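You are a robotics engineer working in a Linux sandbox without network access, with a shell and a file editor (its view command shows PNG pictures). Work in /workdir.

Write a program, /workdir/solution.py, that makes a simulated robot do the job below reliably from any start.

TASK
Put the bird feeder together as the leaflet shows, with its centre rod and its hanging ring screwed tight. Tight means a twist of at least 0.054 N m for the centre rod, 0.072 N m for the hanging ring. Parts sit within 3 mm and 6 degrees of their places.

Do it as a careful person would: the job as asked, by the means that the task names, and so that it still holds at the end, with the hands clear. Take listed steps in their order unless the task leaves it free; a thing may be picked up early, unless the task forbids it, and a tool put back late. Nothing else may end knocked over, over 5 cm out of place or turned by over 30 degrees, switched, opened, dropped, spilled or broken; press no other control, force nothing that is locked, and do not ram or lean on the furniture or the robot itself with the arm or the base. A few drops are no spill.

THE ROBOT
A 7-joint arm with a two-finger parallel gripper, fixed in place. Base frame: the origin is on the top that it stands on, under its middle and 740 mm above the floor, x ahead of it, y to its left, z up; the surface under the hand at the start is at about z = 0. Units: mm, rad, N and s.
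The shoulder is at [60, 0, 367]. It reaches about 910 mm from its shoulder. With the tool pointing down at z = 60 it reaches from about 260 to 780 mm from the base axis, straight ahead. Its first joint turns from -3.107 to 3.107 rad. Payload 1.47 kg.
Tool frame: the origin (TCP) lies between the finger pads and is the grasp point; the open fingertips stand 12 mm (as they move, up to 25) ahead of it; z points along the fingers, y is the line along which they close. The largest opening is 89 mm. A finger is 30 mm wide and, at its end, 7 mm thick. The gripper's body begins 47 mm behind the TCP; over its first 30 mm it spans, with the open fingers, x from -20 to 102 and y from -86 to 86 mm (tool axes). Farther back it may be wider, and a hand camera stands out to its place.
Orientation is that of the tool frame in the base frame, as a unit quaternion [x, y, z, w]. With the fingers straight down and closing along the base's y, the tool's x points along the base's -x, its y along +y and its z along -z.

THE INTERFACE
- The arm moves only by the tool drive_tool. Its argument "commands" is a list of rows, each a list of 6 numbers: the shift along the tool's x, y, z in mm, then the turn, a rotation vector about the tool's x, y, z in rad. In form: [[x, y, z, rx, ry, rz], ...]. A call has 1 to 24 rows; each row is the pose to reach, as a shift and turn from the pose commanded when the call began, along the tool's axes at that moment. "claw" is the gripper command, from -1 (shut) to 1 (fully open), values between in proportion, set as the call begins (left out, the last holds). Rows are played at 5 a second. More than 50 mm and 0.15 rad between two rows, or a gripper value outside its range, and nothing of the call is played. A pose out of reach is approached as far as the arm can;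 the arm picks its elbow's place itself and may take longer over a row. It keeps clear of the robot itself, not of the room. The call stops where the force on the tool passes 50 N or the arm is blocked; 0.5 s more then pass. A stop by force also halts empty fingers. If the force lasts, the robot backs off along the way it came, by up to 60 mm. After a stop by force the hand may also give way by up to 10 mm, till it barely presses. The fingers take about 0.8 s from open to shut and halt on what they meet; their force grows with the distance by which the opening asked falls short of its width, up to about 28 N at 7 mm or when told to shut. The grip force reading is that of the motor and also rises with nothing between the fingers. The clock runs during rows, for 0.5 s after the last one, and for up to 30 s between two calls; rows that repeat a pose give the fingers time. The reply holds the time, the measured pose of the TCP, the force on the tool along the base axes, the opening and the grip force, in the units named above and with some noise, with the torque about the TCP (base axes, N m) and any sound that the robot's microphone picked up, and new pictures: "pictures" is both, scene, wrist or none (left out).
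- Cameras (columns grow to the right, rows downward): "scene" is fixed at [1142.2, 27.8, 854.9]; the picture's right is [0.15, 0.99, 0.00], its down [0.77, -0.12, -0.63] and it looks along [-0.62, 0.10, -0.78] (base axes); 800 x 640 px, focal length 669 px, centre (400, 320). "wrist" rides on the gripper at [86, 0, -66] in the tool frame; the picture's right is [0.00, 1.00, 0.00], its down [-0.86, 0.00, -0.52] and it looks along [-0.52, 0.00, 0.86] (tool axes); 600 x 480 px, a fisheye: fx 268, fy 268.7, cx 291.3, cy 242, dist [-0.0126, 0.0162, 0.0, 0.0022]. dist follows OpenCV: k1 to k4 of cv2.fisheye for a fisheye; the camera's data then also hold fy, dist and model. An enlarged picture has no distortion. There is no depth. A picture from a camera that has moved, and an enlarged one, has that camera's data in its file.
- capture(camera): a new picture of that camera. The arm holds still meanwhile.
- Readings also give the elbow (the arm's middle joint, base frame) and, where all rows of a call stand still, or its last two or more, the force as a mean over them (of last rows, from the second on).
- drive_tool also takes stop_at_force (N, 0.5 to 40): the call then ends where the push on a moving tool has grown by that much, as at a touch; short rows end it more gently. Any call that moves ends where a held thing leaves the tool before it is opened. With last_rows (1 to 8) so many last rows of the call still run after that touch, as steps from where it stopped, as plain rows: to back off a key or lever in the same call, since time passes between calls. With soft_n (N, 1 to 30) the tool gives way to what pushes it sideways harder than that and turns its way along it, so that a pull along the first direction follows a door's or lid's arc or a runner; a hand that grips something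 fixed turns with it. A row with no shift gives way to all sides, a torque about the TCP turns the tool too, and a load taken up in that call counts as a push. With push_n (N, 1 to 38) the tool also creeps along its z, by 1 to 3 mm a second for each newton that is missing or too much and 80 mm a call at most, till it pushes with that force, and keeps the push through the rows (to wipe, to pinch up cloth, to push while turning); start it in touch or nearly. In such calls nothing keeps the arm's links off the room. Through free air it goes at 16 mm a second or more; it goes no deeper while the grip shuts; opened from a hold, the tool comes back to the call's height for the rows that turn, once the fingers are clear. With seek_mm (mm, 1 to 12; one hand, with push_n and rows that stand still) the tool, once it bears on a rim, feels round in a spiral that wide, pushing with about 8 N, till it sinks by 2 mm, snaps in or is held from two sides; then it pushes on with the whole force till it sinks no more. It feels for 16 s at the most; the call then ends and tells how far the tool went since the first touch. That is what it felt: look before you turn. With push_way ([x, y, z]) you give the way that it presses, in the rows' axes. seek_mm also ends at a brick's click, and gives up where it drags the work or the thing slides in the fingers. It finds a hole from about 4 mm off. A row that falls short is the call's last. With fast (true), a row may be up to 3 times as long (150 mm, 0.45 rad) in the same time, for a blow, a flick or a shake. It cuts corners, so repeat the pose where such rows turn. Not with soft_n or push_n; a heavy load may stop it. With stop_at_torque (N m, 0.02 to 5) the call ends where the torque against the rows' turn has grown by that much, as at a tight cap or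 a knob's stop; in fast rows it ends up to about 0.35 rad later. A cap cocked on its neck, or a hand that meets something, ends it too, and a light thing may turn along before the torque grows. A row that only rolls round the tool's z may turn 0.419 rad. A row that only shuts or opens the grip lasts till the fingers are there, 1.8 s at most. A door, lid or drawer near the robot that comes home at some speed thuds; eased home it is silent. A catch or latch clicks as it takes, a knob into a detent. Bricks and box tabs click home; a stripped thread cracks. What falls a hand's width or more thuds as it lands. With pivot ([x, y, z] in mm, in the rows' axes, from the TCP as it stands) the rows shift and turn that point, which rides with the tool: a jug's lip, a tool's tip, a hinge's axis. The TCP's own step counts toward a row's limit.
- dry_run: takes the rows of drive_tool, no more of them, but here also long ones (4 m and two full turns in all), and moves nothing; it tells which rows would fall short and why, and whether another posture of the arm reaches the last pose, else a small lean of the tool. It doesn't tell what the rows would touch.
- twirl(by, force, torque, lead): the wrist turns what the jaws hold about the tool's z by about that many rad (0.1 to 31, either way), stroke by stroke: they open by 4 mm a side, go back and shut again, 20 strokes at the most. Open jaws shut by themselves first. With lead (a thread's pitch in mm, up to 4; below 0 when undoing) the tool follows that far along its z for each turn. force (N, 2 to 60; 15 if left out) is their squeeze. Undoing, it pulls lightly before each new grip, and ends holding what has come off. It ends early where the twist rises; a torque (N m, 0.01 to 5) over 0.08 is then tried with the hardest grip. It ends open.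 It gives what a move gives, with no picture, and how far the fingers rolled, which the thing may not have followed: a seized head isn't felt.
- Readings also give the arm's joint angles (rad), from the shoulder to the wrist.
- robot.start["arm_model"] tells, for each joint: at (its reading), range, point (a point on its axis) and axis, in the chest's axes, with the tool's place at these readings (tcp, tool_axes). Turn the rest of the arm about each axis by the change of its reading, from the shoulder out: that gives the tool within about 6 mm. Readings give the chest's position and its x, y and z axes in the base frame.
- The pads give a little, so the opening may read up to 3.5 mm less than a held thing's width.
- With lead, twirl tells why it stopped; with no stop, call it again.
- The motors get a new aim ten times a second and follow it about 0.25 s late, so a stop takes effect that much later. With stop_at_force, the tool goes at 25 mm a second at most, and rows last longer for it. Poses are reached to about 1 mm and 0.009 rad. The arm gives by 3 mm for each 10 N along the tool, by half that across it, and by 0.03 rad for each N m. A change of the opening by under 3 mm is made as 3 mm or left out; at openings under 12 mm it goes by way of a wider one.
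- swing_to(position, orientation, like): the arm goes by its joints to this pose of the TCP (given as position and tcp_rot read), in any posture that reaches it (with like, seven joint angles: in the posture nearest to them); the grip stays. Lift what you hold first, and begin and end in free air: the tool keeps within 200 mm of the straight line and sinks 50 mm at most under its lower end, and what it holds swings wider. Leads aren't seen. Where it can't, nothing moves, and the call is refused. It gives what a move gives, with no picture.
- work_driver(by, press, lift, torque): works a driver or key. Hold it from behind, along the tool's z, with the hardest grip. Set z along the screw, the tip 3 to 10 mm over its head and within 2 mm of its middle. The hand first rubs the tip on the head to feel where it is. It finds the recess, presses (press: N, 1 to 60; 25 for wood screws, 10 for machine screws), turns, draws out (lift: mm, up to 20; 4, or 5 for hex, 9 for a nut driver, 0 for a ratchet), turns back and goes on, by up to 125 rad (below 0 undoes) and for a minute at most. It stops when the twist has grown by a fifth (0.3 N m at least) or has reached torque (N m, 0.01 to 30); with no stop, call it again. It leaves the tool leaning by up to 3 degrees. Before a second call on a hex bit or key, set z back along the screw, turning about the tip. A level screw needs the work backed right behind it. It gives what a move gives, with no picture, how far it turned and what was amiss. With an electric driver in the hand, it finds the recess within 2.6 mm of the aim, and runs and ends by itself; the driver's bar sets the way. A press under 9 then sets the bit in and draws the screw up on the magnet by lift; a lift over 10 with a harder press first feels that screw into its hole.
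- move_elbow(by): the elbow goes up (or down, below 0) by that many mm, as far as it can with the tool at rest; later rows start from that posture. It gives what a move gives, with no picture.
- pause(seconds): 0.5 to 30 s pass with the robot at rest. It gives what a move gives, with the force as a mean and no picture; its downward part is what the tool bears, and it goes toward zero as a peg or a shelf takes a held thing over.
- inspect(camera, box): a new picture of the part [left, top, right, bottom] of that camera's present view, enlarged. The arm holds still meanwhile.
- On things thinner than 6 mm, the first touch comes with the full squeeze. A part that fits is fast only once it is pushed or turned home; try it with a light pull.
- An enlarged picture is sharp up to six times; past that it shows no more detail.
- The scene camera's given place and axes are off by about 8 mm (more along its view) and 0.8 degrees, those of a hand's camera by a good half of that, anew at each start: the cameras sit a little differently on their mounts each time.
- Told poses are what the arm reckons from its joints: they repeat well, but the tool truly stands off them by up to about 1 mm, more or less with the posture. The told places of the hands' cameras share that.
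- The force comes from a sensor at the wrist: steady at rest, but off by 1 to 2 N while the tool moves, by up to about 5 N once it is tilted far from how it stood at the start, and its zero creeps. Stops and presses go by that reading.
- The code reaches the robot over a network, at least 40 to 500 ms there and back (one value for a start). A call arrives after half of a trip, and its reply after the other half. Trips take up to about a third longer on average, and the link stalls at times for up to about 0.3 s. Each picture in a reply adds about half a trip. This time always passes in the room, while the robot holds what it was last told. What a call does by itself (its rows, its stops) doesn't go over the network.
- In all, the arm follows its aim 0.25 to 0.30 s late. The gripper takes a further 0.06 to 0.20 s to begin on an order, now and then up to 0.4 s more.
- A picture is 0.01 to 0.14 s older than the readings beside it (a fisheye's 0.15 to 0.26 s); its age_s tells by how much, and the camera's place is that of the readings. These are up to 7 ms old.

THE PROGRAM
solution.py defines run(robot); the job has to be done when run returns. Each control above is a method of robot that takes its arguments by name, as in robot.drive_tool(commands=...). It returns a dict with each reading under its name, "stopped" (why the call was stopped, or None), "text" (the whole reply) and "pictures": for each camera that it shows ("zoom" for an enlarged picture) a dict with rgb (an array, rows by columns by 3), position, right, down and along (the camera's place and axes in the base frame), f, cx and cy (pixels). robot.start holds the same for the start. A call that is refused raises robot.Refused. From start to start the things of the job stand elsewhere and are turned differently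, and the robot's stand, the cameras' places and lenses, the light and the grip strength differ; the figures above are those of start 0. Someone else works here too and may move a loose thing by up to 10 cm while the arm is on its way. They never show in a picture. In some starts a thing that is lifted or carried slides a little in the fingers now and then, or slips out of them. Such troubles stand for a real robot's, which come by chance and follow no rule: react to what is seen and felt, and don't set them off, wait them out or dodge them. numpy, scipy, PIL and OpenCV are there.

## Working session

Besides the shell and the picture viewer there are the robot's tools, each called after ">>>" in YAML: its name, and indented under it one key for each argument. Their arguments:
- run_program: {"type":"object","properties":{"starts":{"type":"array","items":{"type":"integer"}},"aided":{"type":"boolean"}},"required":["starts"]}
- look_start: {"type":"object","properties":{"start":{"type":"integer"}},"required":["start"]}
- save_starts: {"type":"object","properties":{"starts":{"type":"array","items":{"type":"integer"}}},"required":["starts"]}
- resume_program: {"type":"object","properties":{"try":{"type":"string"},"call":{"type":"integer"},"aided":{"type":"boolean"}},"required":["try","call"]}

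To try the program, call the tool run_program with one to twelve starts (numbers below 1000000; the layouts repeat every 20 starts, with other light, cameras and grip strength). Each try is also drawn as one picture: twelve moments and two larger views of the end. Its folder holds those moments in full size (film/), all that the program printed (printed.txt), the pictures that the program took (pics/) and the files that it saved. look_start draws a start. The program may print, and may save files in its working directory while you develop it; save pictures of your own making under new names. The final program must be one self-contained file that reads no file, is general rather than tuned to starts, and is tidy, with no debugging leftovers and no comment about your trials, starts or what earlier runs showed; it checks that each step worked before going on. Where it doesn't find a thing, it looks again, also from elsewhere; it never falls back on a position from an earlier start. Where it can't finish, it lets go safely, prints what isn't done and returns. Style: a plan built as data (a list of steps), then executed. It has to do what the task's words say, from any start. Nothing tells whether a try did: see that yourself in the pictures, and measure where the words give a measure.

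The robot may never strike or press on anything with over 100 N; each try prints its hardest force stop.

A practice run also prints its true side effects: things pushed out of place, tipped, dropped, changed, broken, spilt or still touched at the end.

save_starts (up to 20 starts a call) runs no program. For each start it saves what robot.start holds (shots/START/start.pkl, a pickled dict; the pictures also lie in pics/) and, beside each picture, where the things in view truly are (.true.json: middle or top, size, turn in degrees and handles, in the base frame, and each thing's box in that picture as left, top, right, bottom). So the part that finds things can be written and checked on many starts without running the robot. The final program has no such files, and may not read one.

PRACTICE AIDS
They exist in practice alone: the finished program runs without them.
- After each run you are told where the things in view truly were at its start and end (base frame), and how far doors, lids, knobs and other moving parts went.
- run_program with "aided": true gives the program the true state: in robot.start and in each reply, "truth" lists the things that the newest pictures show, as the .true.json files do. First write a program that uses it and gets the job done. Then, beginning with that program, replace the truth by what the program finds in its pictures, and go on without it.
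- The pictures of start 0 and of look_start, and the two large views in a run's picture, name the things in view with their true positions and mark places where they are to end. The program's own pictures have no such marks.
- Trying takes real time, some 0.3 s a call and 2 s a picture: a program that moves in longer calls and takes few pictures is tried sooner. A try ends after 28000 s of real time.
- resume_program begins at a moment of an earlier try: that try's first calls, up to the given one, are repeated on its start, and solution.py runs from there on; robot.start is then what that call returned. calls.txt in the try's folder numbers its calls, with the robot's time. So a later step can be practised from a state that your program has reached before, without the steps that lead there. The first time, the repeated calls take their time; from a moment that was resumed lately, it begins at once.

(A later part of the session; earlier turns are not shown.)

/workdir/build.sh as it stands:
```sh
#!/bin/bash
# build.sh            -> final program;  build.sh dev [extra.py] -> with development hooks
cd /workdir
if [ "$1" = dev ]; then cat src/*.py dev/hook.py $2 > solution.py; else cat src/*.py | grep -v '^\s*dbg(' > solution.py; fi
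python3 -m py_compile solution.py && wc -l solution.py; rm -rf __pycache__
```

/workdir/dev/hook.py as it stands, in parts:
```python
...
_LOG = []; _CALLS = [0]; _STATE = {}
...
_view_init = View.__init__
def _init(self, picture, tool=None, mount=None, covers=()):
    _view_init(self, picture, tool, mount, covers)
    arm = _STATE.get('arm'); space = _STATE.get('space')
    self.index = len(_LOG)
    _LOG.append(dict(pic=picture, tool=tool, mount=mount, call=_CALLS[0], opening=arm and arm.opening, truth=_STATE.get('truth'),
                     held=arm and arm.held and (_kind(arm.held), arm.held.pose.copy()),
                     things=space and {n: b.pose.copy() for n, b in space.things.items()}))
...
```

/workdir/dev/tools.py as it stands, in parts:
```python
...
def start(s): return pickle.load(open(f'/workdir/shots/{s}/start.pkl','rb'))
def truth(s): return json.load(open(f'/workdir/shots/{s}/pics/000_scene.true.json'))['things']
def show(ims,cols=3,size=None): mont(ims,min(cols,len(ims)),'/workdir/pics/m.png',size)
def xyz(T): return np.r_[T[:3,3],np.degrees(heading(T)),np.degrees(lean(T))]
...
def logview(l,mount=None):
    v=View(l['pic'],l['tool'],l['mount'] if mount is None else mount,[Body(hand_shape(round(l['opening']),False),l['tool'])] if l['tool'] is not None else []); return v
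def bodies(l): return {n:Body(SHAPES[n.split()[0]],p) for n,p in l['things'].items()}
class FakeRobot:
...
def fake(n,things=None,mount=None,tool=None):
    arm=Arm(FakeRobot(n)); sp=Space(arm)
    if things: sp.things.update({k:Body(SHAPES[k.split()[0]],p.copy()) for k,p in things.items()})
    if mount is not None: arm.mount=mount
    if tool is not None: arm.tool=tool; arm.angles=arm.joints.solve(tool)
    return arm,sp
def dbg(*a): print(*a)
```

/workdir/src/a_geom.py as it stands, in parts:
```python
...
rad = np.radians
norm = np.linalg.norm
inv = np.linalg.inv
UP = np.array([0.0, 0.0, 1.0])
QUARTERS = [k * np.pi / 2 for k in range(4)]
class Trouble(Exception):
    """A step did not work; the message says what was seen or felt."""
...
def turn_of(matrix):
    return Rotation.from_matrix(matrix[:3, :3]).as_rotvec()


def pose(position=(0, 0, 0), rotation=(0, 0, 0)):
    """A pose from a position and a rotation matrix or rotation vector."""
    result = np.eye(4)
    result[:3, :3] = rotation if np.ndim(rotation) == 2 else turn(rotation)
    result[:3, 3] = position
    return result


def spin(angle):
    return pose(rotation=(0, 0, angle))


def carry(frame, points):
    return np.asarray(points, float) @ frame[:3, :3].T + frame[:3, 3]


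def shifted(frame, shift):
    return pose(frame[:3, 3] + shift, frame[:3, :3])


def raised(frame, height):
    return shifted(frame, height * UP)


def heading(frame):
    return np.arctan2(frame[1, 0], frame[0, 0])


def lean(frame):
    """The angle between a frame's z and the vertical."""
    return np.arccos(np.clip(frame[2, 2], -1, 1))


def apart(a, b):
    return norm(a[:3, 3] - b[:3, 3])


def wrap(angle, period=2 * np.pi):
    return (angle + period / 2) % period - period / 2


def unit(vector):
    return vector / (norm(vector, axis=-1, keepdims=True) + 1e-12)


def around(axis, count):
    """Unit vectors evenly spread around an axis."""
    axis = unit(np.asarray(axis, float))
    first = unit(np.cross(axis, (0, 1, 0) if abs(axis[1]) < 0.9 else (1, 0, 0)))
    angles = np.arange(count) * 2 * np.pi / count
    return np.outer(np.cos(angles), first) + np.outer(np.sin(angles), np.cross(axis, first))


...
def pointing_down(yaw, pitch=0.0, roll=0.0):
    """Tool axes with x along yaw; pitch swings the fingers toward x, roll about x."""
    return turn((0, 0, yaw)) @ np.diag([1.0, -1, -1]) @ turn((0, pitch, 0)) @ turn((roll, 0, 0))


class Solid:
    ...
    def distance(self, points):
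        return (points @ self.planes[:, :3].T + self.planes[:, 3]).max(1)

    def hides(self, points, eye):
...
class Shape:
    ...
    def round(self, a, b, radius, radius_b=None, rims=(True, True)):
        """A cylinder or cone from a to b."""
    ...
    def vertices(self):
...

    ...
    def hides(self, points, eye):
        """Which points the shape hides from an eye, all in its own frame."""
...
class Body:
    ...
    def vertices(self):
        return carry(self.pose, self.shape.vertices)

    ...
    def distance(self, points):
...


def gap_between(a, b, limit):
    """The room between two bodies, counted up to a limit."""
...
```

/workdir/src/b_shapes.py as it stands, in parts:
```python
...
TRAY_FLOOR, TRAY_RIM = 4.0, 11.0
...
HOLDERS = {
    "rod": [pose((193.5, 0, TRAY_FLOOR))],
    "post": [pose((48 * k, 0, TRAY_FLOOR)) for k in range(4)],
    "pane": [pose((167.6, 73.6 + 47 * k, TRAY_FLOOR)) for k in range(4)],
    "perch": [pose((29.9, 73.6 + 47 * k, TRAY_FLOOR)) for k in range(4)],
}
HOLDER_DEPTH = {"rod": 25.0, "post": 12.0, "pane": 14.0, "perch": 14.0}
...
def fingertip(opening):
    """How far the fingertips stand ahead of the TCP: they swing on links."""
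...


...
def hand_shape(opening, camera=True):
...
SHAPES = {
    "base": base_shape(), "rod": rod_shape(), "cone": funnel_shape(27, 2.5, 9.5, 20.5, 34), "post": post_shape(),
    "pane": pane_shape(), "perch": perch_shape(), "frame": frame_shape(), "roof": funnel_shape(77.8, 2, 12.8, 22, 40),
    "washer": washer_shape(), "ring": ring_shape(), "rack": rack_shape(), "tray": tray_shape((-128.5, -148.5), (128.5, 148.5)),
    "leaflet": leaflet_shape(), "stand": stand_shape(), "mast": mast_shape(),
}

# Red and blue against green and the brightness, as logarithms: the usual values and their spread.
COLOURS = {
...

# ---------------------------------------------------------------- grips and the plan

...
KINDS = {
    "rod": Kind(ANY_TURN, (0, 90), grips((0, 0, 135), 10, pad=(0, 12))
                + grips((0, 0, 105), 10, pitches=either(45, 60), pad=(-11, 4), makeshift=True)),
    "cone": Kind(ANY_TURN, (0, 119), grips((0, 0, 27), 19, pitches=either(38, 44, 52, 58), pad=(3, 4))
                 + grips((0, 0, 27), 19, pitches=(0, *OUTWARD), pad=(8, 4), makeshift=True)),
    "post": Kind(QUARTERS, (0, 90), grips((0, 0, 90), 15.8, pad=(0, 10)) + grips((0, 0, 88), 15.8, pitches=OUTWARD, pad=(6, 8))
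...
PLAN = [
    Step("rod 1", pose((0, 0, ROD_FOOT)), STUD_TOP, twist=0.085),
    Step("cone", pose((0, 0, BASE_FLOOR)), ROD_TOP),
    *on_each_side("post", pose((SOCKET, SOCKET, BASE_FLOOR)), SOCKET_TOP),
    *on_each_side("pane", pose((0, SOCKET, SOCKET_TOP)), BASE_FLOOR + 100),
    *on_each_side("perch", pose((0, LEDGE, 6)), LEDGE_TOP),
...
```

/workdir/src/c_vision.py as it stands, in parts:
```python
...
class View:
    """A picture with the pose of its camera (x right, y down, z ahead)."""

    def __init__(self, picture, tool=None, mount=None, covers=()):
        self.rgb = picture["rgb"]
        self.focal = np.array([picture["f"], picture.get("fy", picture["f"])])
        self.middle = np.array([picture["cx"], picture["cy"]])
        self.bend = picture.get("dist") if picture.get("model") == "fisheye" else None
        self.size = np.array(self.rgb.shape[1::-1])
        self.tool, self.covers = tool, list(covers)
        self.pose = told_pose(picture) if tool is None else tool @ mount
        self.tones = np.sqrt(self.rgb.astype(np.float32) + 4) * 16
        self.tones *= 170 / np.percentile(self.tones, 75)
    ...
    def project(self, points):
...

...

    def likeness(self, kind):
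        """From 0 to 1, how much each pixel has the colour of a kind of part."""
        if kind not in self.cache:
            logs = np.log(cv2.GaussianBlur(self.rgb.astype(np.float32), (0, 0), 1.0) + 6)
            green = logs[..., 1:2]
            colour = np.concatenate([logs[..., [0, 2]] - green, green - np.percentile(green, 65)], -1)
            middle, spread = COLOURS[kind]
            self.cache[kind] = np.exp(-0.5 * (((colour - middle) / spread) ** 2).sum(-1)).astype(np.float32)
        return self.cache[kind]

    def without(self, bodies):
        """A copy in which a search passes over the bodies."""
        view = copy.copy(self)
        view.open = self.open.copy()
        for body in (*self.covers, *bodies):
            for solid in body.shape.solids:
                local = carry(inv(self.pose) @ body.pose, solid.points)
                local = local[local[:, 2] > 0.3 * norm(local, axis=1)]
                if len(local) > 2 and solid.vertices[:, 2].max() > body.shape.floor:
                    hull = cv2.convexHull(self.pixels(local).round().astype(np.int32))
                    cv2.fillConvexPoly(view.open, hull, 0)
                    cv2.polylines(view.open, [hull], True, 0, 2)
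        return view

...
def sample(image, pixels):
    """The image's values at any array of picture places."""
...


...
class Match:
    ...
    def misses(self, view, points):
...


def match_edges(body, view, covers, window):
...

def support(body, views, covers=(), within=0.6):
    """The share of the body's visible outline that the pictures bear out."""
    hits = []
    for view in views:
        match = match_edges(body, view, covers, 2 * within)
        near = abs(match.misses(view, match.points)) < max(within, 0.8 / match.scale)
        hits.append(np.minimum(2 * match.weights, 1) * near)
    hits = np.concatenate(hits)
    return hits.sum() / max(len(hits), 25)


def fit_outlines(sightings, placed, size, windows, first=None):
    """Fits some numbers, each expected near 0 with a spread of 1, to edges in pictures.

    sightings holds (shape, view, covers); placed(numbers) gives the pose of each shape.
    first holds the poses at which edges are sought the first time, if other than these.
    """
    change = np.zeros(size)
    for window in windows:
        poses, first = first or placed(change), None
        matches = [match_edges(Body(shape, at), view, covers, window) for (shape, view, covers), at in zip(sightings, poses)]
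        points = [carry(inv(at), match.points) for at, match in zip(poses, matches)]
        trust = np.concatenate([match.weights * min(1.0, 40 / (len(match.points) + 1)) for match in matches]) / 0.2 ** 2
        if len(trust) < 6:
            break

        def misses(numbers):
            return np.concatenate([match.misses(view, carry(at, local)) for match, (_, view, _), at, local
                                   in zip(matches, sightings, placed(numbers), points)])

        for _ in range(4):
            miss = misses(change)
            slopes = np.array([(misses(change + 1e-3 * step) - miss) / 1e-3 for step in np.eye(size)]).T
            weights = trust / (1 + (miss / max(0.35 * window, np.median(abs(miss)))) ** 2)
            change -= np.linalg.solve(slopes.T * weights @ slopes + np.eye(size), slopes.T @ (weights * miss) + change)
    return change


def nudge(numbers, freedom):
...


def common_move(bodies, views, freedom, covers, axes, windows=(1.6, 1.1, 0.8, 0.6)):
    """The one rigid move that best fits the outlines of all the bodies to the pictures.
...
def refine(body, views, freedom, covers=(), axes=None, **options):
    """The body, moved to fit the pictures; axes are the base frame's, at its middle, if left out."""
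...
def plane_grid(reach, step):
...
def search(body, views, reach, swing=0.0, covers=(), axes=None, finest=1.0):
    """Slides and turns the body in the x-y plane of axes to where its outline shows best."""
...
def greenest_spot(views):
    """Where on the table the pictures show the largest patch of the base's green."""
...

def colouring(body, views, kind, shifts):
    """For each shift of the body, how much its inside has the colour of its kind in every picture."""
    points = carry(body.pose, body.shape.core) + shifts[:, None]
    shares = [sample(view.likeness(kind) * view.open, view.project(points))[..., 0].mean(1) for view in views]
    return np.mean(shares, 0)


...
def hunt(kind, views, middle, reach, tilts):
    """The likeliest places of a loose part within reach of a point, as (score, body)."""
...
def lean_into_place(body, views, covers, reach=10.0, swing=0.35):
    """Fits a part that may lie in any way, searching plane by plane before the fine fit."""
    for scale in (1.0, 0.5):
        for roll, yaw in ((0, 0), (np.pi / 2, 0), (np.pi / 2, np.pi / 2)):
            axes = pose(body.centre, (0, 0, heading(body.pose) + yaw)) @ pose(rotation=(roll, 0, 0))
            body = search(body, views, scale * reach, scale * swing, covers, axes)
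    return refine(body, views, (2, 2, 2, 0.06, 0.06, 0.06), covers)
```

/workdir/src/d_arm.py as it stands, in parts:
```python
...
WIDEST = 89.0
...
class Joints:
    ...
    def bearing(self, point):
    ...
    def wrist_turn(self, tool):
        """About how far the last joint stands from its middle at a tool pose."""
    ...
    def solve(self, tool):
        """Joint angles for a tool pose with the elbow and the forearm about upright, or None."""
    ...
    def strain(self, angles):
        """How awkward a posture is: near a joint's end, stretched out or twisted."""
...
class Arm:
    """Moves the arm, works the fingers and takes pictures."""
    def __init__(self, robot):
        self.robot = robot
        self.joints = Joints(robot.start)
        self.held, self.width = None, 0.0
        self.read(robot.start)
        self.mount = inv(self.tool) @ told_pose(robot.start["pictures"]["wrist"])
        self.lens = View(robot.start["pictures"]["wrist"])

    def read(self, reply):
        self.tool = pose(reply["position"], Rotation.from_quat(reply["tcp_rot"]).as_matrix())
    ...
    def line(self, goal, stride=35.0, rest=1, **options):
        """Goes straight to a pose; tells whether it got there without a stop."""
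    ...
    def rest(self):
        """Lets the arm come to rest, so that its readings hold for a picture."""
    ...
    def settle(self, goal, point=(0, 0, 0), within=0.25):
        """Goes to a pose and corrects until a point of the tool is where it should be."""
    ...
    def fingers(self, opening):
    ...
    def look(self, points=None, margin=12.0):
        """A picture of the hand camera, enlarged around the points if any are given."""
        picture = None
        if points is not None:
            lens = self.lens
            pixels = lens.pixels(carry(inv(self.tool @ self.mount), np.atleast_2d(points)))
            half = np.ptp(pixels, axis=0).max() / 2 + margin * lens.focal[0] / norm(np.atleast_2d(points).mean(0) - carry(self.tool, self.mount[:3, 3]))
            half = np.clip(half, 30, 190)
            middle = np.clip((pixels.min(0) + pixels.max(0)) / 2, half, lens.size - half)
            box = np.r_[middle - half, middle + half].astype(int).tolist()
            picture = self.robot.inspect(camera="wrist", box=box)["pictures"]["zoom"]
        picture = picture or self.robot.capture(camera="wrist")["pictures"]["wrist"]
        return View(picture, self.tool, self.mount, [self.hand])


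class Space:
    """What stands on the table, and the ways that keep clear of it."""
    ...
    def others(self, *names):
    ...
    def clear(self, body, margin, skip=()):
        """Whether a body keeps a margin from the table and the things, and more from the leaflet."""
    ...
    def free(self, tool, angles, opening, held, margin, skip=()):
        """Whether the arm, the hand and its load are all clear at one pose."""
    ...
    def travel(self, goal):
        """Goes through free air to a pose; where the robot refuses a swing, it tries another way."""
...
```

```bash
cd /workdir; python3 - <<'E'
p='src/b_shapes.py'; s=open(p).read()
a=s.index("# Red and blue against green"); b=s.index("# ---------------------------------------------------------------- grips")
s=s[:a]+'''# Red and blue against green, and the brightness, as logarithms counted from the table's: usual values and spread.
COLOURS = {
    "base": ((-0.42, -0.4, 0), (0.2, 0.16, 9)), "frame": ((-0.32, -0.33, -0.45), (0.13, 0.13, 0.5)),
    "cone": ((0.26, -1.0, -0.1), (0.1, 0.3, 0.6)), "ring": ((0.34, -0.95, -0.45), (0.12, 0.35, 0.6)),
    "post": ((0.43, -0.39, -0.55), (0.09, 0.1, 0.45)), "roof": ((0.67, -0.63, -0.5), (0.15, 0.16, 0.7)),
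    "perch": ((0.26, -0.37, -0.1), (0.06, 0.08, 0.4)), "washer": ((0.07, -0.02, -1.05), (0.1, 0.13, 0.3)),
    "rod": ((0.08, -0.12, -0.3), (0.13, 0.18, 0.5)), "pane": ((0, -0.04, -0.05), (0.06, 0.09, 0.35)),
}


'''+s[b:]
open(p,'w').write(s)
p='src/c_vision.py'; s=open(p).read()
s=s.replace('''    """A picture with the pose of its camera (x right, y down, z ahead)."""

    def __init__(self, picture, tool=None, mount=None, covers=()):
        self.rgb = picture["rgb"]''','''    """A picture with the pose of its camera (x right, y down, z ahead); tint is the table's colour in it."""

    def __init__(self, picture, tool=None, mount=None, covers=(), tint=(-0.08, 0.08, 0)):
        self.rgb, self.tint = picture["rgb"], tint''')
a=s.index("    def likeness("); b=s.index("    def without(")
s=s[:a]+'''    def colours(self):
        """Red and blue against green, and the brightness against the picture's, as logarithms."""
        logs = np.log(cv2.GaussianBlur(self.rgb.astype(np.float32), (0, 0), 1.0) + 6)
        green = logs[..., 1:2]
        return np.concatenate([logs[..., [0, 2]] - green, green - np.percentile(green, 65)], -1)

    def likeness(self, kind):
        """From 0 to 1, how much each pixel has the colour of a kind of part."""
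        if kind not in self.cache:
            middle, spread = COLOURS[kind]
            self.cache[kind] = np.exp(-0.5 * (((self.colours() - self.tint - middle) / spread) ** 2).sum(-1)).astype(np.float32)
        return self.cache[kind]

'''+s[b:]
s=s.replace('''            body = search(body, views, scale * reach, scale * swing, covers, axes)
''','''            body = search(body, views, scale * reach, scale * swing, covers, axes)
            body.pose = raised(body.pose, max(-body.vertices[:, 2].min(), 0))
''')
s=s.replace('''    points = carry(body.pose, body.shape.core) + shifts[:, None]''','''    points = carry(body.pose, body.shape.core) + shifts[:, None]''')
s=s.replace("def colouring(body, views, kind, shifts):","def colouring(body, views, kind, shifts=np.zeros((1, 3))):")
open(p,'w').write(s)
p='src/d_arm.py'; s=open(p).read()
s=s.replace("return View(picture, self.tool, self.mount, [self.hand])","return View(picture, self.tool, self.mount, [self.hand], self.tint)")
s=s.replace('''        self.lens = View(robot.start["pictures"]["wrist"])
''','''        self.lens = View(robot.start["pictures"]["wrist"])
        self.tint = self.lens.tint
''')
open(p,'w').write(s)
p='dev/hook.py'; s=open(p).read()
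s=s.replace("def _init(self, picture, tool=None, mount=None, covers=()):\n    _view_init(self, picture, tool, mount, covers)","def _init(self, picture, tool=None, mount=None, *a, **k):\n    _view_init(self, picture, tool, mount, *a, **k)")
s=s.replace("dict(pic=picture, tool=tool,","dict(pic=picture, tint=self.tint, tool=tool,")
open(p,'w').write(s)
p='dev/tools.py'; s=open(p).read()
s=s.replace("if l['tool'] is not None else []); return v","if l['tool'] is not None else [],l.get('tint',(-.08,.08,0))); return v")
open(p,'w').write(s)
E
cat > src/e_sight.py <<'E'

# ---------------------------------------------------------------- finding the things

# Where to look first for the things around the feeder base: in its frame, and how far around.
AROUND_BASE = {"rack": ((220, -90, 0), 90), "tray": ((-260, -20, 0), 90), "leaflet": ((0, 200, 0), 130)}
FLAT = (3, 3, 0.2, 0.001, 0.001, 0.03)
STANDING = (2, 2, 0.4, 0.012, 0.012, 0.04)


def kind_of(name):
    return name.split()[0]


class Sight:
    """Looks for the things and keeps their places up to date."""

    def __init__(self, arm, space):
        self.arm, self.space, self.things = arm, space, space.things
        self.feeder = ["base"]

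    def viewpoint(self, point, distance, side, pitch, earlier):
        """A free tool pose from which the hand camera faces a point, apart from earlier views."""
        joints, eye, ahead = self.arm.joints, self.arm.mount[:3, 3], self.arm.mount[:3, 2]
        options = itertools.product(np.arange(-2.0, 2.01, 0.25), (-0.3, 0, 0.25, 0.5, 0.75, 1.0), (1.0, 1.3, 1.7))
        screens = [self.things[name] for name in ("leaflet", "stand")]
        for turned, tilt, scale in sorted(options, key=lambda o: abs(o[0] - side) + 1.5 * abs(o[1] - pitch) + 2 * o[2]):
            axes = pointing_down(joints.bearing(point) + turned, tilt)
            tool = pose(point - axes @ (eye + scale * distance * ahead), axes)
            if any(unit(point - view.eye) @ axes @ ahead > np.cos(0.42) for view in earlier):
                continue
            angles = joints.solve(tool)
            if (angles is not None and joints.strain(angles) < 0.25
                    and not any(body.hides(point[None], carry(tool, eye))[0] for body in screens)
                    and self.space.free(tool, angles, WIDEST, self.arm.held, 25)):
                return tool
        raise Trouble("no viewpoint is in reach")

    def views(self, points, distance, margin, sides, pitch=0.25):
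        """Pictures of some points from several sides."""
        views, middle = [], (points.min(0) + points.max(0)) / 2
        for side in sides if self.arm.angles[6] * sides[0] < 0 else sides[::-1]:
            self.space.travel(self.viewpoint(middle, distance, side, pitch, views))
            self.arm.rest()
            views.append(self.arm.look(points, margin))
        return views

    def sketch(self):
        """Places the base, the trays and the leaflet roughly, from the fixed camera."""
        arm, shoulder = self.arm, pose(self.arm.joints.points[0])
        arm.line(raised(arm.tool, max(420 - arm.tool[2, 3], 0)))
        for swing in (0, 0.5, -1.0):
            if swing:
                self.space.travel(shoulder @ spin(swing) @ inv(shoulder) @ arm.tool)
            views = [View(arm.robot.capture(camera="scene")["pictures"]["scene"], covers=[arm.hand])]
            base = search(Body(SHAPES["base"], pose(greenest_spot(views))), views, 25, np.pi / 4, finest=2)
            guesses = [{name: search(Body(SHAPES[name], base.pose @ spin(side) @ pose(place)), views, reach, 0.25, finest=3)
                        for name, (place, reach) in AROUND_BASE.items()} for side in QUARTERS]
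            found = max(guesses, key=lambda guess: sum(support(body, views, within=2) for body in guess.values()))
            if min(support(body, views, within=2) for body in (base, found["rack"], found["tray"])) > 0.5:
                self.things.update(found, base=base)
                self.fill_holders()
                return views
        raise Trouble("the feeder base and the trays were not found")

    def fill_holders(self):
        for kind, holders in HOLDERS.items():
            for number, holder in enumerate(holders, 1):
                self.things[f"{kind} {number}"] = Body(SHAPES[kind], self.things["rack"].pose @ holder)

    def calibrate(self):
        """Finds how the hand camera really sits, from pictures of the base all around."""
        base, mount, views, apparent = self.things["base"], self.arm.mount, [], []
        way = -1 if self.arm.angles[6] > 0 else 1
        for side, pitch, reach in ((1.9, 0, 45), (0.7, 0.5, 20), (-0.5, 0, 20), (-1.9, 0, 20)):
            views += self.views(base.vertices, 230, reach, [way * side], pitch)
            base = refine(search(base, views[-1:], reach, 0.08), views[-1:], (5, 5, 5, 0.01, 0.01, 0.03), windows=(3, 2, 1))
            if support(base, views[-1:]) < 0.4:
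                raise Trouble("the feeder base is not where it was seen")
            apparent.append(base.pose)
            base = Body(base.shape, pose(base.pose[:3, 3] * (1, 1, 0), (0, 0, heading(base.pose))))

        def unpack(numbers):
            return mount @ nudge(numbers[:6], (6,) * 3 + (0.01,) * 3), base.pose @ nudge(numbers[6:], (9, 9, 0.15, 0, 0, 0.03))

        def placed(numbers):
            camera, place = unpack(numbers)
            return [view.pose @ inv(view.tool @ camera) @ place for view in views]

        numbers = fit_outlines([(base.shape, view, ()) for view in views], placed, 12, (1.0, 1.5, 1.0, 0.8), apparent)
        if min(support(Body(base.shape, at), [view], within=0.9) for at, view in zip(placed(numbers), views)) < 0.4:
            raise Trouble("the pictures of the feeder base do not agree")
        self.arm.mount, place = unpack(numbers)
        table = sample(views[1].colours(), views[1].project(base.centre + 108 * around(UP, 60)))
        self.arm.tint = np.median(table, 0) * (1, 1, 0)
        shift = (place - self.things["base"].pose)[:3, 3] * (1, 1, 0)
        for body in self.space.others("stand", "mast", "base"):
            body.pose = shifted(body.pose, shift)
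        self.things["base"].pose = place

    def survey(self):
        """Finds the base, the trays, the leaflet and every part."""
        scene = self.sketch()
        self.calibrate()
        for tray in ("rack", "tray"):
            body = self.things[tray]
            views = self.views(body.vertices, 370, 60, (1.0, -1.0))
            self.things[tray] = refine(search(body, views, 30, 0.08), views, FLAT)
            if support(self.things[tray], views, within=1.2) < 0.5:
                raise Trouble(f"the {tray} is not where it was seen")
            if tray == "rack":
                self.fill_holders()
                lost = [name for name in self.things if kind_of(name) in HOLDERS and not self.in_holder(name, views)]
            else:
                lost = [step.name for step in PLAN[::-1] if step.name not in self.things and kind_of(step.name) not in HOLDERS]
            for name in lost:
                self.things.pop(name, None)
            for name in lost:
                self.spot(name, views, self.things[tray].centre, 230)
        self.align(scene[0])

    def align(self, view):
        """Corrects the fixed camera's pose by the known things, then places the leaflet with it."""
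        known = [self.things[name] for name in ("base", "rack", "tray")]
        seen = [search(body, [view], 45, 0.06, finest=2).pose for body in known]
        axes = view.pose

        def placed(numbers):
            return [axes @ nudge(numbers, (8, 8, 12, 0.014, 0.014, 0.014)) @ inv(axes) @ body.pose for body in known]

        numbers = fit_outlines([(body.shape, view, ()) for body in known], placed, 6, (3, 3, 2), seen)
        view.pose = known[0].pose @ inv(placed(numbers)[0]) @ axes
        self.things["leaflet"] = search(self.things["leaflet"], [view], 35, 0.08, finest=2)

    def shows(self, name, body, views):
        """How well the pictures bear out a part's outline and colour, from 0 to 1."""
        colour = colouring(body, views, kind_of(name))[0]
        return support(body, views, self.space.others(name)) * min(0.4 + 2 * colour, 1)

    def in_holder(self, name, views):
        body = refine(self.things[name], views, (0.7, 0.7, 0.3, 0.01, 0.01, 0.01), self.space.others(name))
        return self.shows(name, body, views) > 0.58

    def floor_at(self, point):
        """The height of what a loose part rests on there."""
        for name in ("rack", "tray", "base"):
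            body = self.things[name]
            if body.distance((point * (1, 1, 0) + 2 * UP)[None])[0] < 0:
                return body.shape.floor
        return 0.0

    def fit_loose(self, name, body, views, reach):
        """Fits a loose part: one that stands rests on the floor under it, one that lies may lean."""
        covers = self.space.others(name)
        if lean(body.pose) > 0.3:
            return lean_into_place(body, views, covers, reach)
        body = Body(body.shape, raised(body.pose, self.floor_at(body.centre) - body.vertices[:, 2].min()))
        return refine(search(body, views, reach, 0.25, covers), views, STANDING, covers)

    def spot(self, name, views, middle, reach):
        """Searches pictures for a part whose place isn't known; tells whether it was found."""
        kind, bare = kind_of(name), [view.without(self.space.others(name)) for view in views]
        middle, best = middle * (1, 1, 0) + 3 * UP, (0, None)
        for tilts in (KINDS[kind].tilts[:1], KINDS[kind].tilts[1:]):
            for _, body in hunt(kind, bare, middle, reach, rad(tilts))[:3]:
                body = self.fit_loose(name, body, bare, 9)
                best = max(best, (self.shows(name, body, bare), body), key=lambda find: find[0])
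                dbg("spot", name, xyz(body.pose), round(self.shows(name, body, bare), 2))
                if best[0] > 0.8:
                    break
            if best[0] > 0.62 and kind not in HOLDERS:
                break
        if best[0] > 0.5:
            self.things[name] = best[1]
        return best[0] > 0.5

    def find(self, name, near):
        """Looks for a part around the given points, then all over the work."""
        self.things.pop(name, None)
        middles = [self.things[area].centre for area in ("base", "rack", "tray")]
        middles.sort(key=lambda middle: norm(middle - near[0]))
        for middle in (*near, *middles):
            middle = middle * (1, 1, 0) + 10 * UP
            views = self.views(middle + 180 * around(UP, 8), 370, 20, (1.0, -1.0))
            if self.spot(name, views, middle, 210):
                return
        raise Trouble(f"the {name} was not found")

    def follow(self, names, views, reach=0.0, freedom=(1.5, 1.5, 0.5, 0.001, 0.001, 0.012)):
        """Moves a group of things together to fit the pictures; returns how well they then show."""
        bodies = [self.things[name] for name in names]
        covers = self.space.others(*names) + ([self.arm.load] if self.arm.held else [])
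        axes = pose(bodies[0].centre)
        if reach:
            found = search(bodies[0], views, reach, reach / 200, covers + bodies[1:])
            move = found.pose @ inv(bodies[0].pose)
            bodies = [Body(body.shape, move @ body.pose) for body in bodies]
        move = common_move(bodies, views, freedom, covers, axes)
        bodies = [Body(body.shape, move @ body.pose) for body in bodies]
        shown = np.concatenate([borne_out(body, views, covers + [b for b in bodies if b is not body]) for body in bodies])
        return dict(zip(names, bodies)), shown.sum() / max(len(shown), 40)

    def measure_load(self, views):
        """Measures how the part sits in the fingers; returns how well it then shows."""
        load, covers = self.arm.load, self.space.others()
        pads = self.arm.tool @ pose((0, 0, fingertip(self.arm.opening) - 6), (np.pi / 2, 0, 0))
        freedom = (1.5, 1.5, 0.25, 0.012, 0.012, 0.03)
        tries = [refine(body, views, freedom, covers, pads) for body in (load, search(load, views, 10, 0.2, covers, pads, 0.6))]
        scores = [support(body, views, covers) for body in tries]
        best = int(scores[1] > scores[0] + 0.05)
        dbg("load", np.array(scores), [np.r_[(inv(pads) @ b.pose @ inv(load.pose) @ pads)[:3, 3], np.degrees(turn_of(inv(pads) @ b.pose @ inv(load.pose) @ pads))] for b in tries[best:best + 1]])
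        self.arm.held = Body(load.shape, inv(self.arm.tool) @ tries[best].pose)
        return scores[best]
E
python3 - <<'E'
p='/workdir/src/c_vision.py'; s=open(p).read()
a=s.index("def support("); b=s.index("def fit_outlines(")
s=s[:a]+'''def borne_out(body, views, covers=(), within=0.6):
    """For each visible point of the body's outline, whether the picture has an edge there."""
    hits = []
    for view in views:
        match = match_edges(body, view, covers, 2 * within)
        near = abs(match.misses(view, match.points)) < max(within, 0.8 / match.scale)
        hits.append(np.minimum(2 * match.weights, 1) * near)
    return np.concatenate(hits)


def support(body, views, covers=(), within=0.6):
    """The share of the body's visible outline that the pictures bear out."""
    hits = borne_out(body, views, covers, within)
    return hits.sum() / max(len(hits), 25)


'''+s[b:]
open(p,'w').write(s)
E
cat > src/f_job.py <<'E'

# ---------------------------------------------------------------- choosing grips

HOVER = 62.0
ROOM = 5.0


@dataclass
class Place:
    """Where a part is to go: a pose in the frame of the first of its guides, under a mouth."""
    guides: list
    seat: np.ndarray
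    mouth: float
    final: bool = False


@dataclass
class Move:
    """A way to move a part: its grip, and its pose at the start and at the place."""
    grip: Grip
    start: np.ndarray
    place: Place
    seat: np.ndarray


def open_width(grip):
    return min(grip.width + 2 * ROOM, WIDEST)


def backed(tool, distance):
    return tool @ pose((0, 0, -distance))


class Planner:
    """Chooses a grip that is in reach and clear of everything, both where a part is and where it goes."""

    def __init__(self, space):
        self.space, self.joints, self.things = space, space.joints, space.things
        self.failed = []

    def effort(self, name, part, grip, lift):
        """The cost of having the hand on a part at a pose, lifting it, and leaving it; None if it can't."""
        tool, body, wide = part @ grip.tool, Body(SHAPES[kind_of(name)], part), open_width(grip)
        checks = [(tool, wide, 0.7), (raised(tool, lift), grip.width, 3), (backed(tool, HOVER), wide, 5), (tool, grip.width, 0.7)]
        checks += [(raised(tool, h), grip.width, 2) for h in np.arange(12, lift, 20)] + [(backed(tool, d), wide, 2) for d in (15, 35)]
        if tool[2, 2] > -0.45 or gap_between(Body(hand_shape(round(grip.width + 2)), tool), body, 0.5) < 0.5:
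            return None
        postures = [self.joints.solve(at) for at, _, _ in checks[:3]]
        if any(angles is None for angles in postures) or np.ptp(postures, axis=0).max() > 0.9:
            return None
        for (at, opening, margin), angles in zip(checks, postures + postures[:1] * len(checks)):
            if not self.space.free(at, angles, opening, None, margin, [name]):
                return None
        hand = Body(hand_shape(round(wide)), tool)
        room = min(gap_between(hand, other, 6) for other in self.space.others(name, "tray", "rack", "base"))
        distrust = sum(apart(tool, other) < 25 and norm(turn_of(inv(tool) @ other)) < 0.3 for other in self.failed)
        return 3 * max(map(self.joints.strain, postures)) + 0.15 * (6 - room) + 2 * distrust

    def cheapest(self, name, part, grip, lift):
        """The best of the turns that leave the part the same: its cost, and the part's pose so turned."""
        options = [part @ spin(angle) for angle in KINDS[kind_of(name)].turns]
        costs = [0.1 * self.joints.wrist_turn(option @ grip.tool) ** 2 for option in options]
        best = np.inf, None
        for k in np.argsort(costs):
            effort = self.effort(name, options[k], grip, lift) if costs[k] < best[0] - 0.05 else None
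            if effort is not None and costs[k] + effort < best[0]:
                best = costs[k] + effort, options[k]
        return best

    def lift(self, name):
        """How far a part has to rise to be free of what it stands in."""
        body = self.things[name]
        return next((h for h in range(15, 190, 10) if self.space.clear(Body(body.shape, raised(body.pose, h)), 7, [name])), 25)

    def choose(self, name, places):
        """The best move of a part to the first of the places that it can be brought to."""
        lift, picks = self.lift(name), {}
        for place in places:
            frame, best = self.things[place.guides[0]].pose, (np.inf, None)
            for k, grip in sorted(enumerate(KINDS[kind_of(name)].grips), key=lambda item: item[1].cost):
                if grip.cost < best[0] and not (place.final and grip.makeshift):
                    picks[k] = picks.get(k) or self.cheapest(name, self.things[name].pose, grip, lift)
                    if grip.cost + picks[k][0] < best[0]:
                        cost, seat = self.cheapest(name, frame @ place.seat, grip, place.mouth - place.seat[2, 3] + 14)
                        if grip.cost + picks[k][0] + cost < best[0]:
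                            best = grip.cost + picks[k][0] + cost, Move(grip, picks[k][1], place, inv(frame) @ seat)
            if best[1]:
                dbg("choose", name, "cost %.2f" % best[0], "final", place.final, "pick", xyz(best[1].start @ best[1].grip.tool), "put", xyz(frame @ best[1].seat @ best[1].grip.tool))
                return best[1]
        raise Trouble(f"no grip of the {name} is in reach")


# ---------------------------------------------------------------- the job

class Job:
    def __init__(self, robot):
        self.arm = Arm(robot)
        self.space = Space(self.arm)
        self.things = self.space.things
        self.sight = Sight(self.arm, self.space)
        self.planner = Planner(self.space)

    def places(self, step):
        """The part's seat, then places where it can be stood up for a better grip."""
        kind, feeder = kind_of(step.name), self.sight.feeder
        yield Place(feeder, step.seat, step.mouth, final=True)
        if kind == "perch":
            yield Place(feeder, raised(step.seat, step.mouth - step.seat[2, 3] - 8), step.mouth)
        elif kind in HOLDERS:
            for holder in HOLDERS[kind]:
                if self.vacant(step.name, self.things["rack"].pose @ holder, "rack"):
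                    yield Place(["rack"], holder, TRAY_FLOOR + HOLDER_DEPTH[kind])
        else:
            tray, shoulder = self.things["tray"].pose, self.arm.joints.points[0]
            spots = [pose(point + TRAY_FLOOR * UP) for point in plane_grid((70, 105), 35).reshape(-1, 3)]
            for spot in sorted(spots, key=lambda spot: abs(norm(((tray @ spot)[:3, 3] - shoulder)[:2]) - 450))[:12]:
                if self.vacant(step.name, raised(tray @ spot, 6), margin=5):
                    yield Place(["tray"], spot, TRAY_FLOOR + 2)

    def vacant(self, name, place, *skip, margin=2):
        return self.space.clear(Body(SHAPES[kind_of(name)], place), margin, [name, *skip])

    def pick(self, step):
        """Looks at the part from just above, takes it and lifts it clear."""
        arm, name = self.arm, step.name
        move = self.planner.choose(name, self.places(step))
        if abs(arm.opening - open_width(move.grip)) > 3:
            arm.fingers(open_width(move.grip))
        self.space.travel(backed(move.start @ move.grip.tool, HOVER))
        arm.rest()
        body, covers = Body(self.things[name].shape, move.start), self.space.others(name)
        views = [arm.look(body.vertices, 14)]
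        seen = refine(search(body, views, 4, 0.05, covers), views, STANDING, covers)
        dbg("pick", name, "moved", (seen.pose - body.pose)[:3, 3], xyz(seen.pose), "shows %.2f" % self.sight.shows(name, seen, views))
        if self.sight.shows(name, seen, views) < 0.45:
            raise Trouble(f"the {name} is not where it was seen")
        self.things[name] = seen
        tool, lift = seen.pose @ move.grip.tool, self.planner.lift(name)
        arm.line(backed(tool, 30))
        if not arm.line(tool, 6, stop_at_force=7) and apart(arm.tool, tool) > 2.5:
            arm.line(backed(tool, HOVER))
            raise Trouble(f"the fingers met something on the way to the {name}")
        arm.settle(tool, within=0.5)
        arm.fingers(0)
        dbg("gripped", arm.opening, arm.force)
        if not -min(3.8, 0.7 * move.grip.width) < arm.opening - move.grip.width < 2:
            arm.fingers(open_width(move.grip))
            arm.line(backed(tool, HOVER))
            raise Trouble(f"the fingers did not close on the {name}")
        held = inv(arm.tool) @ self.things.pop(name).pose
        held[1, 3] = inv(move.grip.tool)[1, 3]
        arm.held, arm.width = Body(seen.shape, held), move.grip.width
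        arm.line(raised(arm.tool, lift), 8)
        dbg("lifted", arm.force)
        return move

    def aim(self, move):
        """Brings the part over its place and measures both; returns the pose it is to end in."""
        arm, place = self.arm, move.place
        entry = place.mouth - place.seat[2, 3]
        goal = self.things[place.guides[0]].pose @ move.seat
        self.space.travel(raised(goal @ inv(arm.held.pose), entry + 14))
        arm.rest()
        mouth = raised(goal, entry)[:3, 3] + 30 * around(UP, 6)
        views = [arm.look(np.r_[arm.load.vertices, mouth], 10)]
        if self.sight.measure_load(views) < 0.4:
            raise Trouble("the part doesn't show in the fingers")
        bodies, shown = self.sight.follow(place.guides, views)
        dbg("guides %.2f" % shown, xyz(bodies[place.guides[0]].pose) - xyz(self.things[place.guides[0]].pose))
        self.things.update(bodies)
        return self.things[place.guides[0]].pose @ move.seat

    def height(self, goal):
        return (self.arm.load.pose - goal)[2, 3]

    def sink(self, goal, height, stride, force):
        """Lowers the part to a height over its seat; tells whether it got there without meeting anything."""
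        done = self.arm.line(raised(goal @ inv(self.arm.held.pose), height), stride, rest=0, stop_at_force=force)
        dbg("sink", height, "->", (self.arm.load.pose - goal)[:3, 3], self.arm.force, self.arm.moment, self.arm.stopped)
        return done

    def put(self, step, move):
        arm, entry = self.arm, move.place.mouth - move.place.seat[2, 3]
        goal = self.aim(move)
        tool = goal @ inv(arm.held.pose)
        arm.settle(raised(tool, entry + 3), arm.held.pose[:3, 3])
        if self.sink(goal, max(entry - 16, -6), 1.5, 6) and entry > 16 - 6:
            if entry < 34 or self.sink(goal, 12, 6, 6):
                self.sink(goal, -8, 1.5, 6)
        if step.twist and move.place.final:
            self.screw(step, goal)
        elif move.place.final:
            self.sink(goal, self.height(goal) - 8, 1.0, 12)
        part = arm.load
        arm.held = None
        arm.fingers(open_width(move.grip))
        self.things[step.name] = part
        arm.line(backed(arm.tool, 25), 8)
        arm.line(backed(arm.tool, HOVER - 25))
        arm.rest()
        views, covers = [arm.look(part.vertices, 20)], self.space.others(step.name)
        seen = refine(part, views, (1, 1, 1, 0.02, 0.02, 0.02), covers)
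        dbg("put", step.name, "felt", xyz(inv(self.things["base"].pose) @ part.pose), "seen", xyz(inv(self.things["base"].pose) @ seen.pose), "%.2f" % support(seen, views, covers))
        self.things[step.name] = Body(part.shape, raised(goal, (seen.pose - goal)[2, 3]))
        if move.place.final:
            self.sight.feeder.append(step.name)

    def screw(self, step, goal):
        arm = self.arm
        held, arm.held = arm.held, None
        for _ in range(5):
            arm.read(arm.robot.twirl(by=25, force=20, torque=step.twist, lead=1))
            dbg("twirl", arm.stopped, (arm.tool @ held.pose - goal)[:3, 3], arm.moment)
            if arm.stopped:
                break
        arm.held = held

    def fit(self, step):
        while step.name not in self.sight.feeder:
            self.put(step, self.pick(step))
E
cat > src/z_run.py <<'E'

def run(robot):
    job = Job(robot)
    job.sight.survey()
    for step in PLAN:
        job.fit(step)
E
cat > dev/x1.py <<'E'

def _save(job, tag):
    _pk.dump(dict(things={n: b.pose for n, b in job.things.items()}, mount=job.arm.mount, tint=job.arm.tint, feeder=job.sight.feeder, call=_CALLS[0] + _STATE.get('call0', 0),
                  wrist={k: v for k, v in _LOG[0]['pic'].items()}), open('state_%s.pkl' % tag.replace(' ', ''), 'wb'))
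    dbg('== state', tag, 'call', _CALLS[0] + _STATE.get('call0', 0))
def dev_main(robot):
    if RESUME:
        st = _pk.load(open(RESUME, 'rb')); robot.start.setdefault('pictures', {})['wrist'] = st['wrist']; _STATE['call0'] = st['call']
    job = Job(robot)
    if RESUME:
        job.things.update({n: Body(SHAPES[kind_of(n)], p) for n, p in st['things'].items()}); job.arm.mount = st['mount']; job.arm.tint = st['tint']; job.sight.feeder[:] = st['feeder']
    else:
        job.sight.survey(); _save(job, 'survey')
    for step in PLAN:
        if step.name not in job.sight.feeder:
            job.fit(step); _save(job, step.name)
            if step.name == LAST: break
E
cat > b <<'E'
#!/bin/bash
# ./b LAST [resume state]
cd /workdir; printf 'LAST = "%s"\nRESUME = "%s"\n' "$1" "${2:+/workdir/runs/$2}" > /tmp/cfg.py; ./build.sh dev "dev/x1.py /tmp/cfg.py"
E
chmod +x b
cat > dev/t7.py <<'E'
from tools import *
import time
# offline planning of a whole job on nominal places
def nominal(s):
    T=truth(s); arm,sp=fake(s); job=Job(FakeRobot(s)); th=job.things
    g=lambda n:[t for t in T if t['name']==n]
    P=lambda t,z:pose((*t['centre'][:2],z),(0,0,rad(t['yaw'])))
    th['base']=Body(SHAPES['base'],P(g('feeder base')[0],0)); th['rack']=Body(SHAPES['rack'],P(g('grooved post')[0],0)); job.sight.fill_holders()
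    tr=P(g('copper roof')[0],0)@pose((-41,-61,0)); th['tray']=Body(SHAPES['tray'],tr)
    for kind,p in dict(frame=(-61,-83),roof=(41,61),cone=(71,-88),washer=(-84,19),ring=(-84,101.5)).items(): th[kind]=Body(SHAPES[kind],tr@pose((*p,4)))
    v=View(start(s)['pictures']['scene']); a=heading(th['rack'].pose); b=th['base'].pose; b=b@spin(np.round(wrap(a-heading(b))/(np.pi/2))*np.pi/2)
    th['leaflet']=search(Body(SHAPES['leaflet'],b@pose((0,200,0))),[v],130,.25,finest=3)
    return job
if __name__=='__main__':
  for s in eval(sys.argv[1]):
    job=nominal(s); print('start',s)
    for step in PLAN:
      while True:
        t=time.time()
        try: m=job.planner.choose(step.name,job.places(step))
        except Trouble as e: print(e); break
        job.things[step.name].pose=job.things[m.place.guides[0]].pose@m.seat
        if time.time()-t>3: print('   %.1f s'%(time.time()-t))
        if m.place.final: break
E
./b cone; cd dev; python3 t7.py "[0,5,1]"
```

```text
< truncated: earlier output is in /tmp/bash_jobs.1000/add495cc1b06/stdout >
 270.83 115.97  -0.   135.  ]
choose rod 1 cost 2.07 final False pick [793.3  270.83 115.97  -0.   135.  ] put [793.3  270.83 115.97  -0.   135.  ]
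choose rod 1 cost 2.07 final False pick [793.3  270.83 115.97  -0.   135.  ] put [793.3  270.83 115.97  -0.   135.  ]
choose rod 1 cost 2.07 final False pick [793.3  270.83 115.97  -0.   135.  ] put [793.3  270.83 115.97  -0.   135.  ]
choose rod 1 cost 2.07 final False pick [793.3  270.83 115.97  -0.   135.  ] put [793.3  270.83 115.97  -0.   135.  ]
choose rod 1 cost 2.07 final False pick [793.3  270.83 115.97  -0.   135.  ] put [793.3  270.83 115.97  -0.   135.  ]
choose rod 1 cost 2.07 final False pick [793.3  270.83 115.97  -0.   135.  ] put [793.3  270.83 115.97  -0.   135.  ]
choose rod 1 cost 2.07 final False pick [793.3  270.83 115.97  -0.   135.  ] put [793.3  270.83 115.97  -0.   135.  ]
choose rod 1 cost 2.07 final False pick [793.3  270.83 115.97  -0.   135.  ] put [793.3  270.83 115.97  -0.   135.  ]
choose rod 1 cost 2.07 final False pick [793.3  270.83 115.97  -0.   135.  ] put [793.3  270.83 115.97  -0.   135.  ]
choose rod 1 cost 2.07 final False pick [793.3  270.83 115.97  -0.   135.  ] put [793.3  270.83 115.97  -0.   135.  ]
choose rod 1 cost 2.07 final False pick [793.3  270.83 115.97  -0.   135.  ] put [793.3  270.83 115.97  -0.   135.  ]
choose rod 1 cost 2.07 final False pick [793.3  270.83 115.97  -0.   135.  ] put [793.3  270.83 115.97  -0.   135.  ]
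choose rod 1 cost 2.07 final False pick [793.3  270.83 115.97  -0.   135.  ] put [793.3  270.83 115.97  -0.   135.  ]
choose rod 1 cost 2.07 final False pick [793.3  270.83 115.97  -0.   135.  ] put [793.3  270.83 115.97  -0.   135.  ]
choose rod 1 cost 2.07 final False pick [793.3  270.83 115.97  -0.   135.  ] put [793.3  270.83 115.97  -0.   135.  ]
choose rod 1 cost 2.07 final False pick [793.3  270.83 115.97  -0.   135.  ] put [793.3  270.83 115.97  -0.   135.  ]
choose rod 1 cost 2.07 final False pick [793.3  270.83 115.97  -0.   135.  ] put [793.3  270.83 115.97  -0.   135.  ]
choose rod 1 cost 2.07 final False pick [793.3  270.83 115.97  -0.   135.  ] put [793.3  270.83 115.97  -0.   135.  ]
choose rod 1 cost 2.07 final False pick [793.3  270.83 115.97  -0.   135.  ] put [793.3  270.83 115.97  -0.   135.  ]
choose rod 1 cost 2.07 final False pick [793.3  270.83 115.97  -0.   135.  ] put [793.3  270.83 115.97  -0.   135.  ]
choose rod 1 cost 2.07 final False pick [793.3  270.83 115.97  -0.   135.  ] put [793.3  270.83 115.97  -0.   135.  ]
choose rod 1 cost 2.07 final False pick [793.3  270.83 115.97  -0.   135.  ] put [793.3  270.83 115.97  -0.   135.  ]
choose rod 1 cost 2.07 final False pick [793.3  270.83 115.97  -0.   135.  ] put [793.3  270.83 115.97  -0.   135.  ]
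choose rod 1 cost 2.07 final False pick [793.3  270.83 115.97  -0.   135.  ] put [793.3  270.83 115.97  -0.   135.  ]
choose rod 1 cost 2.07 final False pick [793.3  270.83 115.97  -0.   135.  ] put [793.3  270.83 115.97  -0.   135.  ]
choose rod 1 cost 2.07 final False pick [793.3  270.83 115.97  -0.   135.  ] put [793.3  270.83 115.97  -0.   135.  ]
choose rod 1 cost 2.07 final False pick [793.3  270.83 115.97  -0.   135.  ] put [793.3  270.83 115.97  -0.   135.  ]
choose rod 1 cost 2.07 final False pick [793.3  270.83 115.97  -0.   135.  ] put [793.3  270.83 115.97  -0.   135.  ]
choose rod 1 cost 2.07 final False pick [793.3  270.83 115.97  -0.   135.  ] put [793.3  270.83 115.97  -0.   135.  ]
choose rod 1 cost 2.07 final False pick [793.3  270.83 115.97  -0.   135.  ] put [793.3  270.83 115.97  -0.   135.  ]
choose rod 1 cost 2.07 final False pick [793.3  270.83 115.97  -0.   135.  ] put [793.3  270.83 115.97  -0.   135.  ]
choose rod 1 cost 2.07 final False pick [793.3  270.83 115.97  -0.   135.  ] put [793.3  270.83 115.97  -0.   135.  ]
choose rod 1 cost 2.07 final False pick [793.3  270.83 115.97  -0.   135.  ] put [793.3  270.83 115.97  -0.   135.  ]
choose rod 1 cost 2.07 final False pick [793.3  270.83 115.97  -0.   135.  ]
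Still running in the background as job /tmp/bash_jobs.1000/add495cc1b06 (pid 2655).
```

```bash
kill -- -$(cat /tmp/bash_jobs.1000/add495cc1b06/pid) 2>/dev/null; sleep 1; uniq /tmp/bash_jobs.1000/add495cc1b06/stdout | head -45 | cut -c1-170; tail -5 /tmp/bash_jobs.1000/add495cc1b06/stderr; cd /workdir
```

```text
1611 solution.py
start 0
choose rod 1 cost 0.00 final True pick [294.17 391.83 151.85  60.   180.  ] put [503.    42.   161.85   4.   180.  ]
no grip of the cone is in reach
choose post 1 cost 0.06 final True pick [431.   255.   108.99  45.   180.  ] put [446.57  38.05 112.99  49.   180.  ]
choose post 2 cost 0.05 final True pick [397.06 288.94 108.99  45.   180.  ] put [506.95 -14.43 112.99 -41.   180.  ]
choose post 3 cost 0.06 final True pick [363.12 322.88 108.99  45.   180.  ] put [559.43  45.95 112.99  49.   180.  ]
choose post 4 cost 0.04 final True pick [329.18 356.82 108.99  45.   180.  ] put [499.05  98.43 112.99  49.   180.  ]
choose pane 1 cost 1.81 final True pick [254.66 327.25  91.97 135.   140.  ] put [482.93   6.45 113.97 -41.   140.  ]
choose pane 2 cost 1.81 final True pick [221.43 294.02  91.97 135.   140.  ] put [538.55  21.93 113.97  49.   140.  ]
choose pane 3 cost 1.80 final True pick [188.2  260.78  91.97 135.   140.  ] put [535.41  66.82 113.97 -41.   140.  ]
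choose pane 4 cost 1.62 final False pick [175.99 237.01  63.76  45.   135.  ] put [275.69 336.72  63.76  45.   135.  ]
choose pane 4 cost 1.80 final True pick [254.66 327.25  91.97 135.   140.  ] put [478.18  74.41 113.97  49.   140.  ]
choose perch 1 cost 1.70 final True pick [361.91 228.19  55.9  135.   160.  ] put [444.75 -25.01  57.9  -41.   160.  ]
choose perch 2 cost 1.20 final True pick [328.67 194.96  55.9  135.   160.  ] put [570.01 -16.25  57.9   49.   160.  ]
choose perch 3 cost 1.12 final True pick [295.44 161.72  55.9  -45.   160.  ] put [561.25 109.01  57.9  -41.   160.  ]
choose perch 4 cost 1.86 final True pick [263.36 129.64  55.21 -45.   154.  ] put [434.76 101.32  57.21  49.   154.  ]
choose frame cost 0.69 final True pick [ 819.64 -130.56   44.78   -2.    165.  ] put [507.75  42.33 142.78   4.   165.  ]
choose roof cost 0.00 final True pick [ 640.   -154.     54.87  -17.    180.  ] put [503.    42.   164.87   4.   180.  ]
choose washer cost 0.50 final True pick [ 762.05 -218.64   33.05  -17.    165.  ] put [509.35  42.44 183.05   4.   165.  ]
choose ring cost 0.08 final True pick [ 695.63 -273.04   49.61  -47.    180.  ] put [503.    42.   206.61 -41.   180.  ]
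start 5
choose rod 1 cost 2.07 final False pick [793.3  270.83 115.97  -0.   135.  ] put [793.3  270.83 115.97  -0.   135.  ]
choose rod 1 cost 2.07 final False pick [793.3  270.83 115.97  -0.   135.  ]
```

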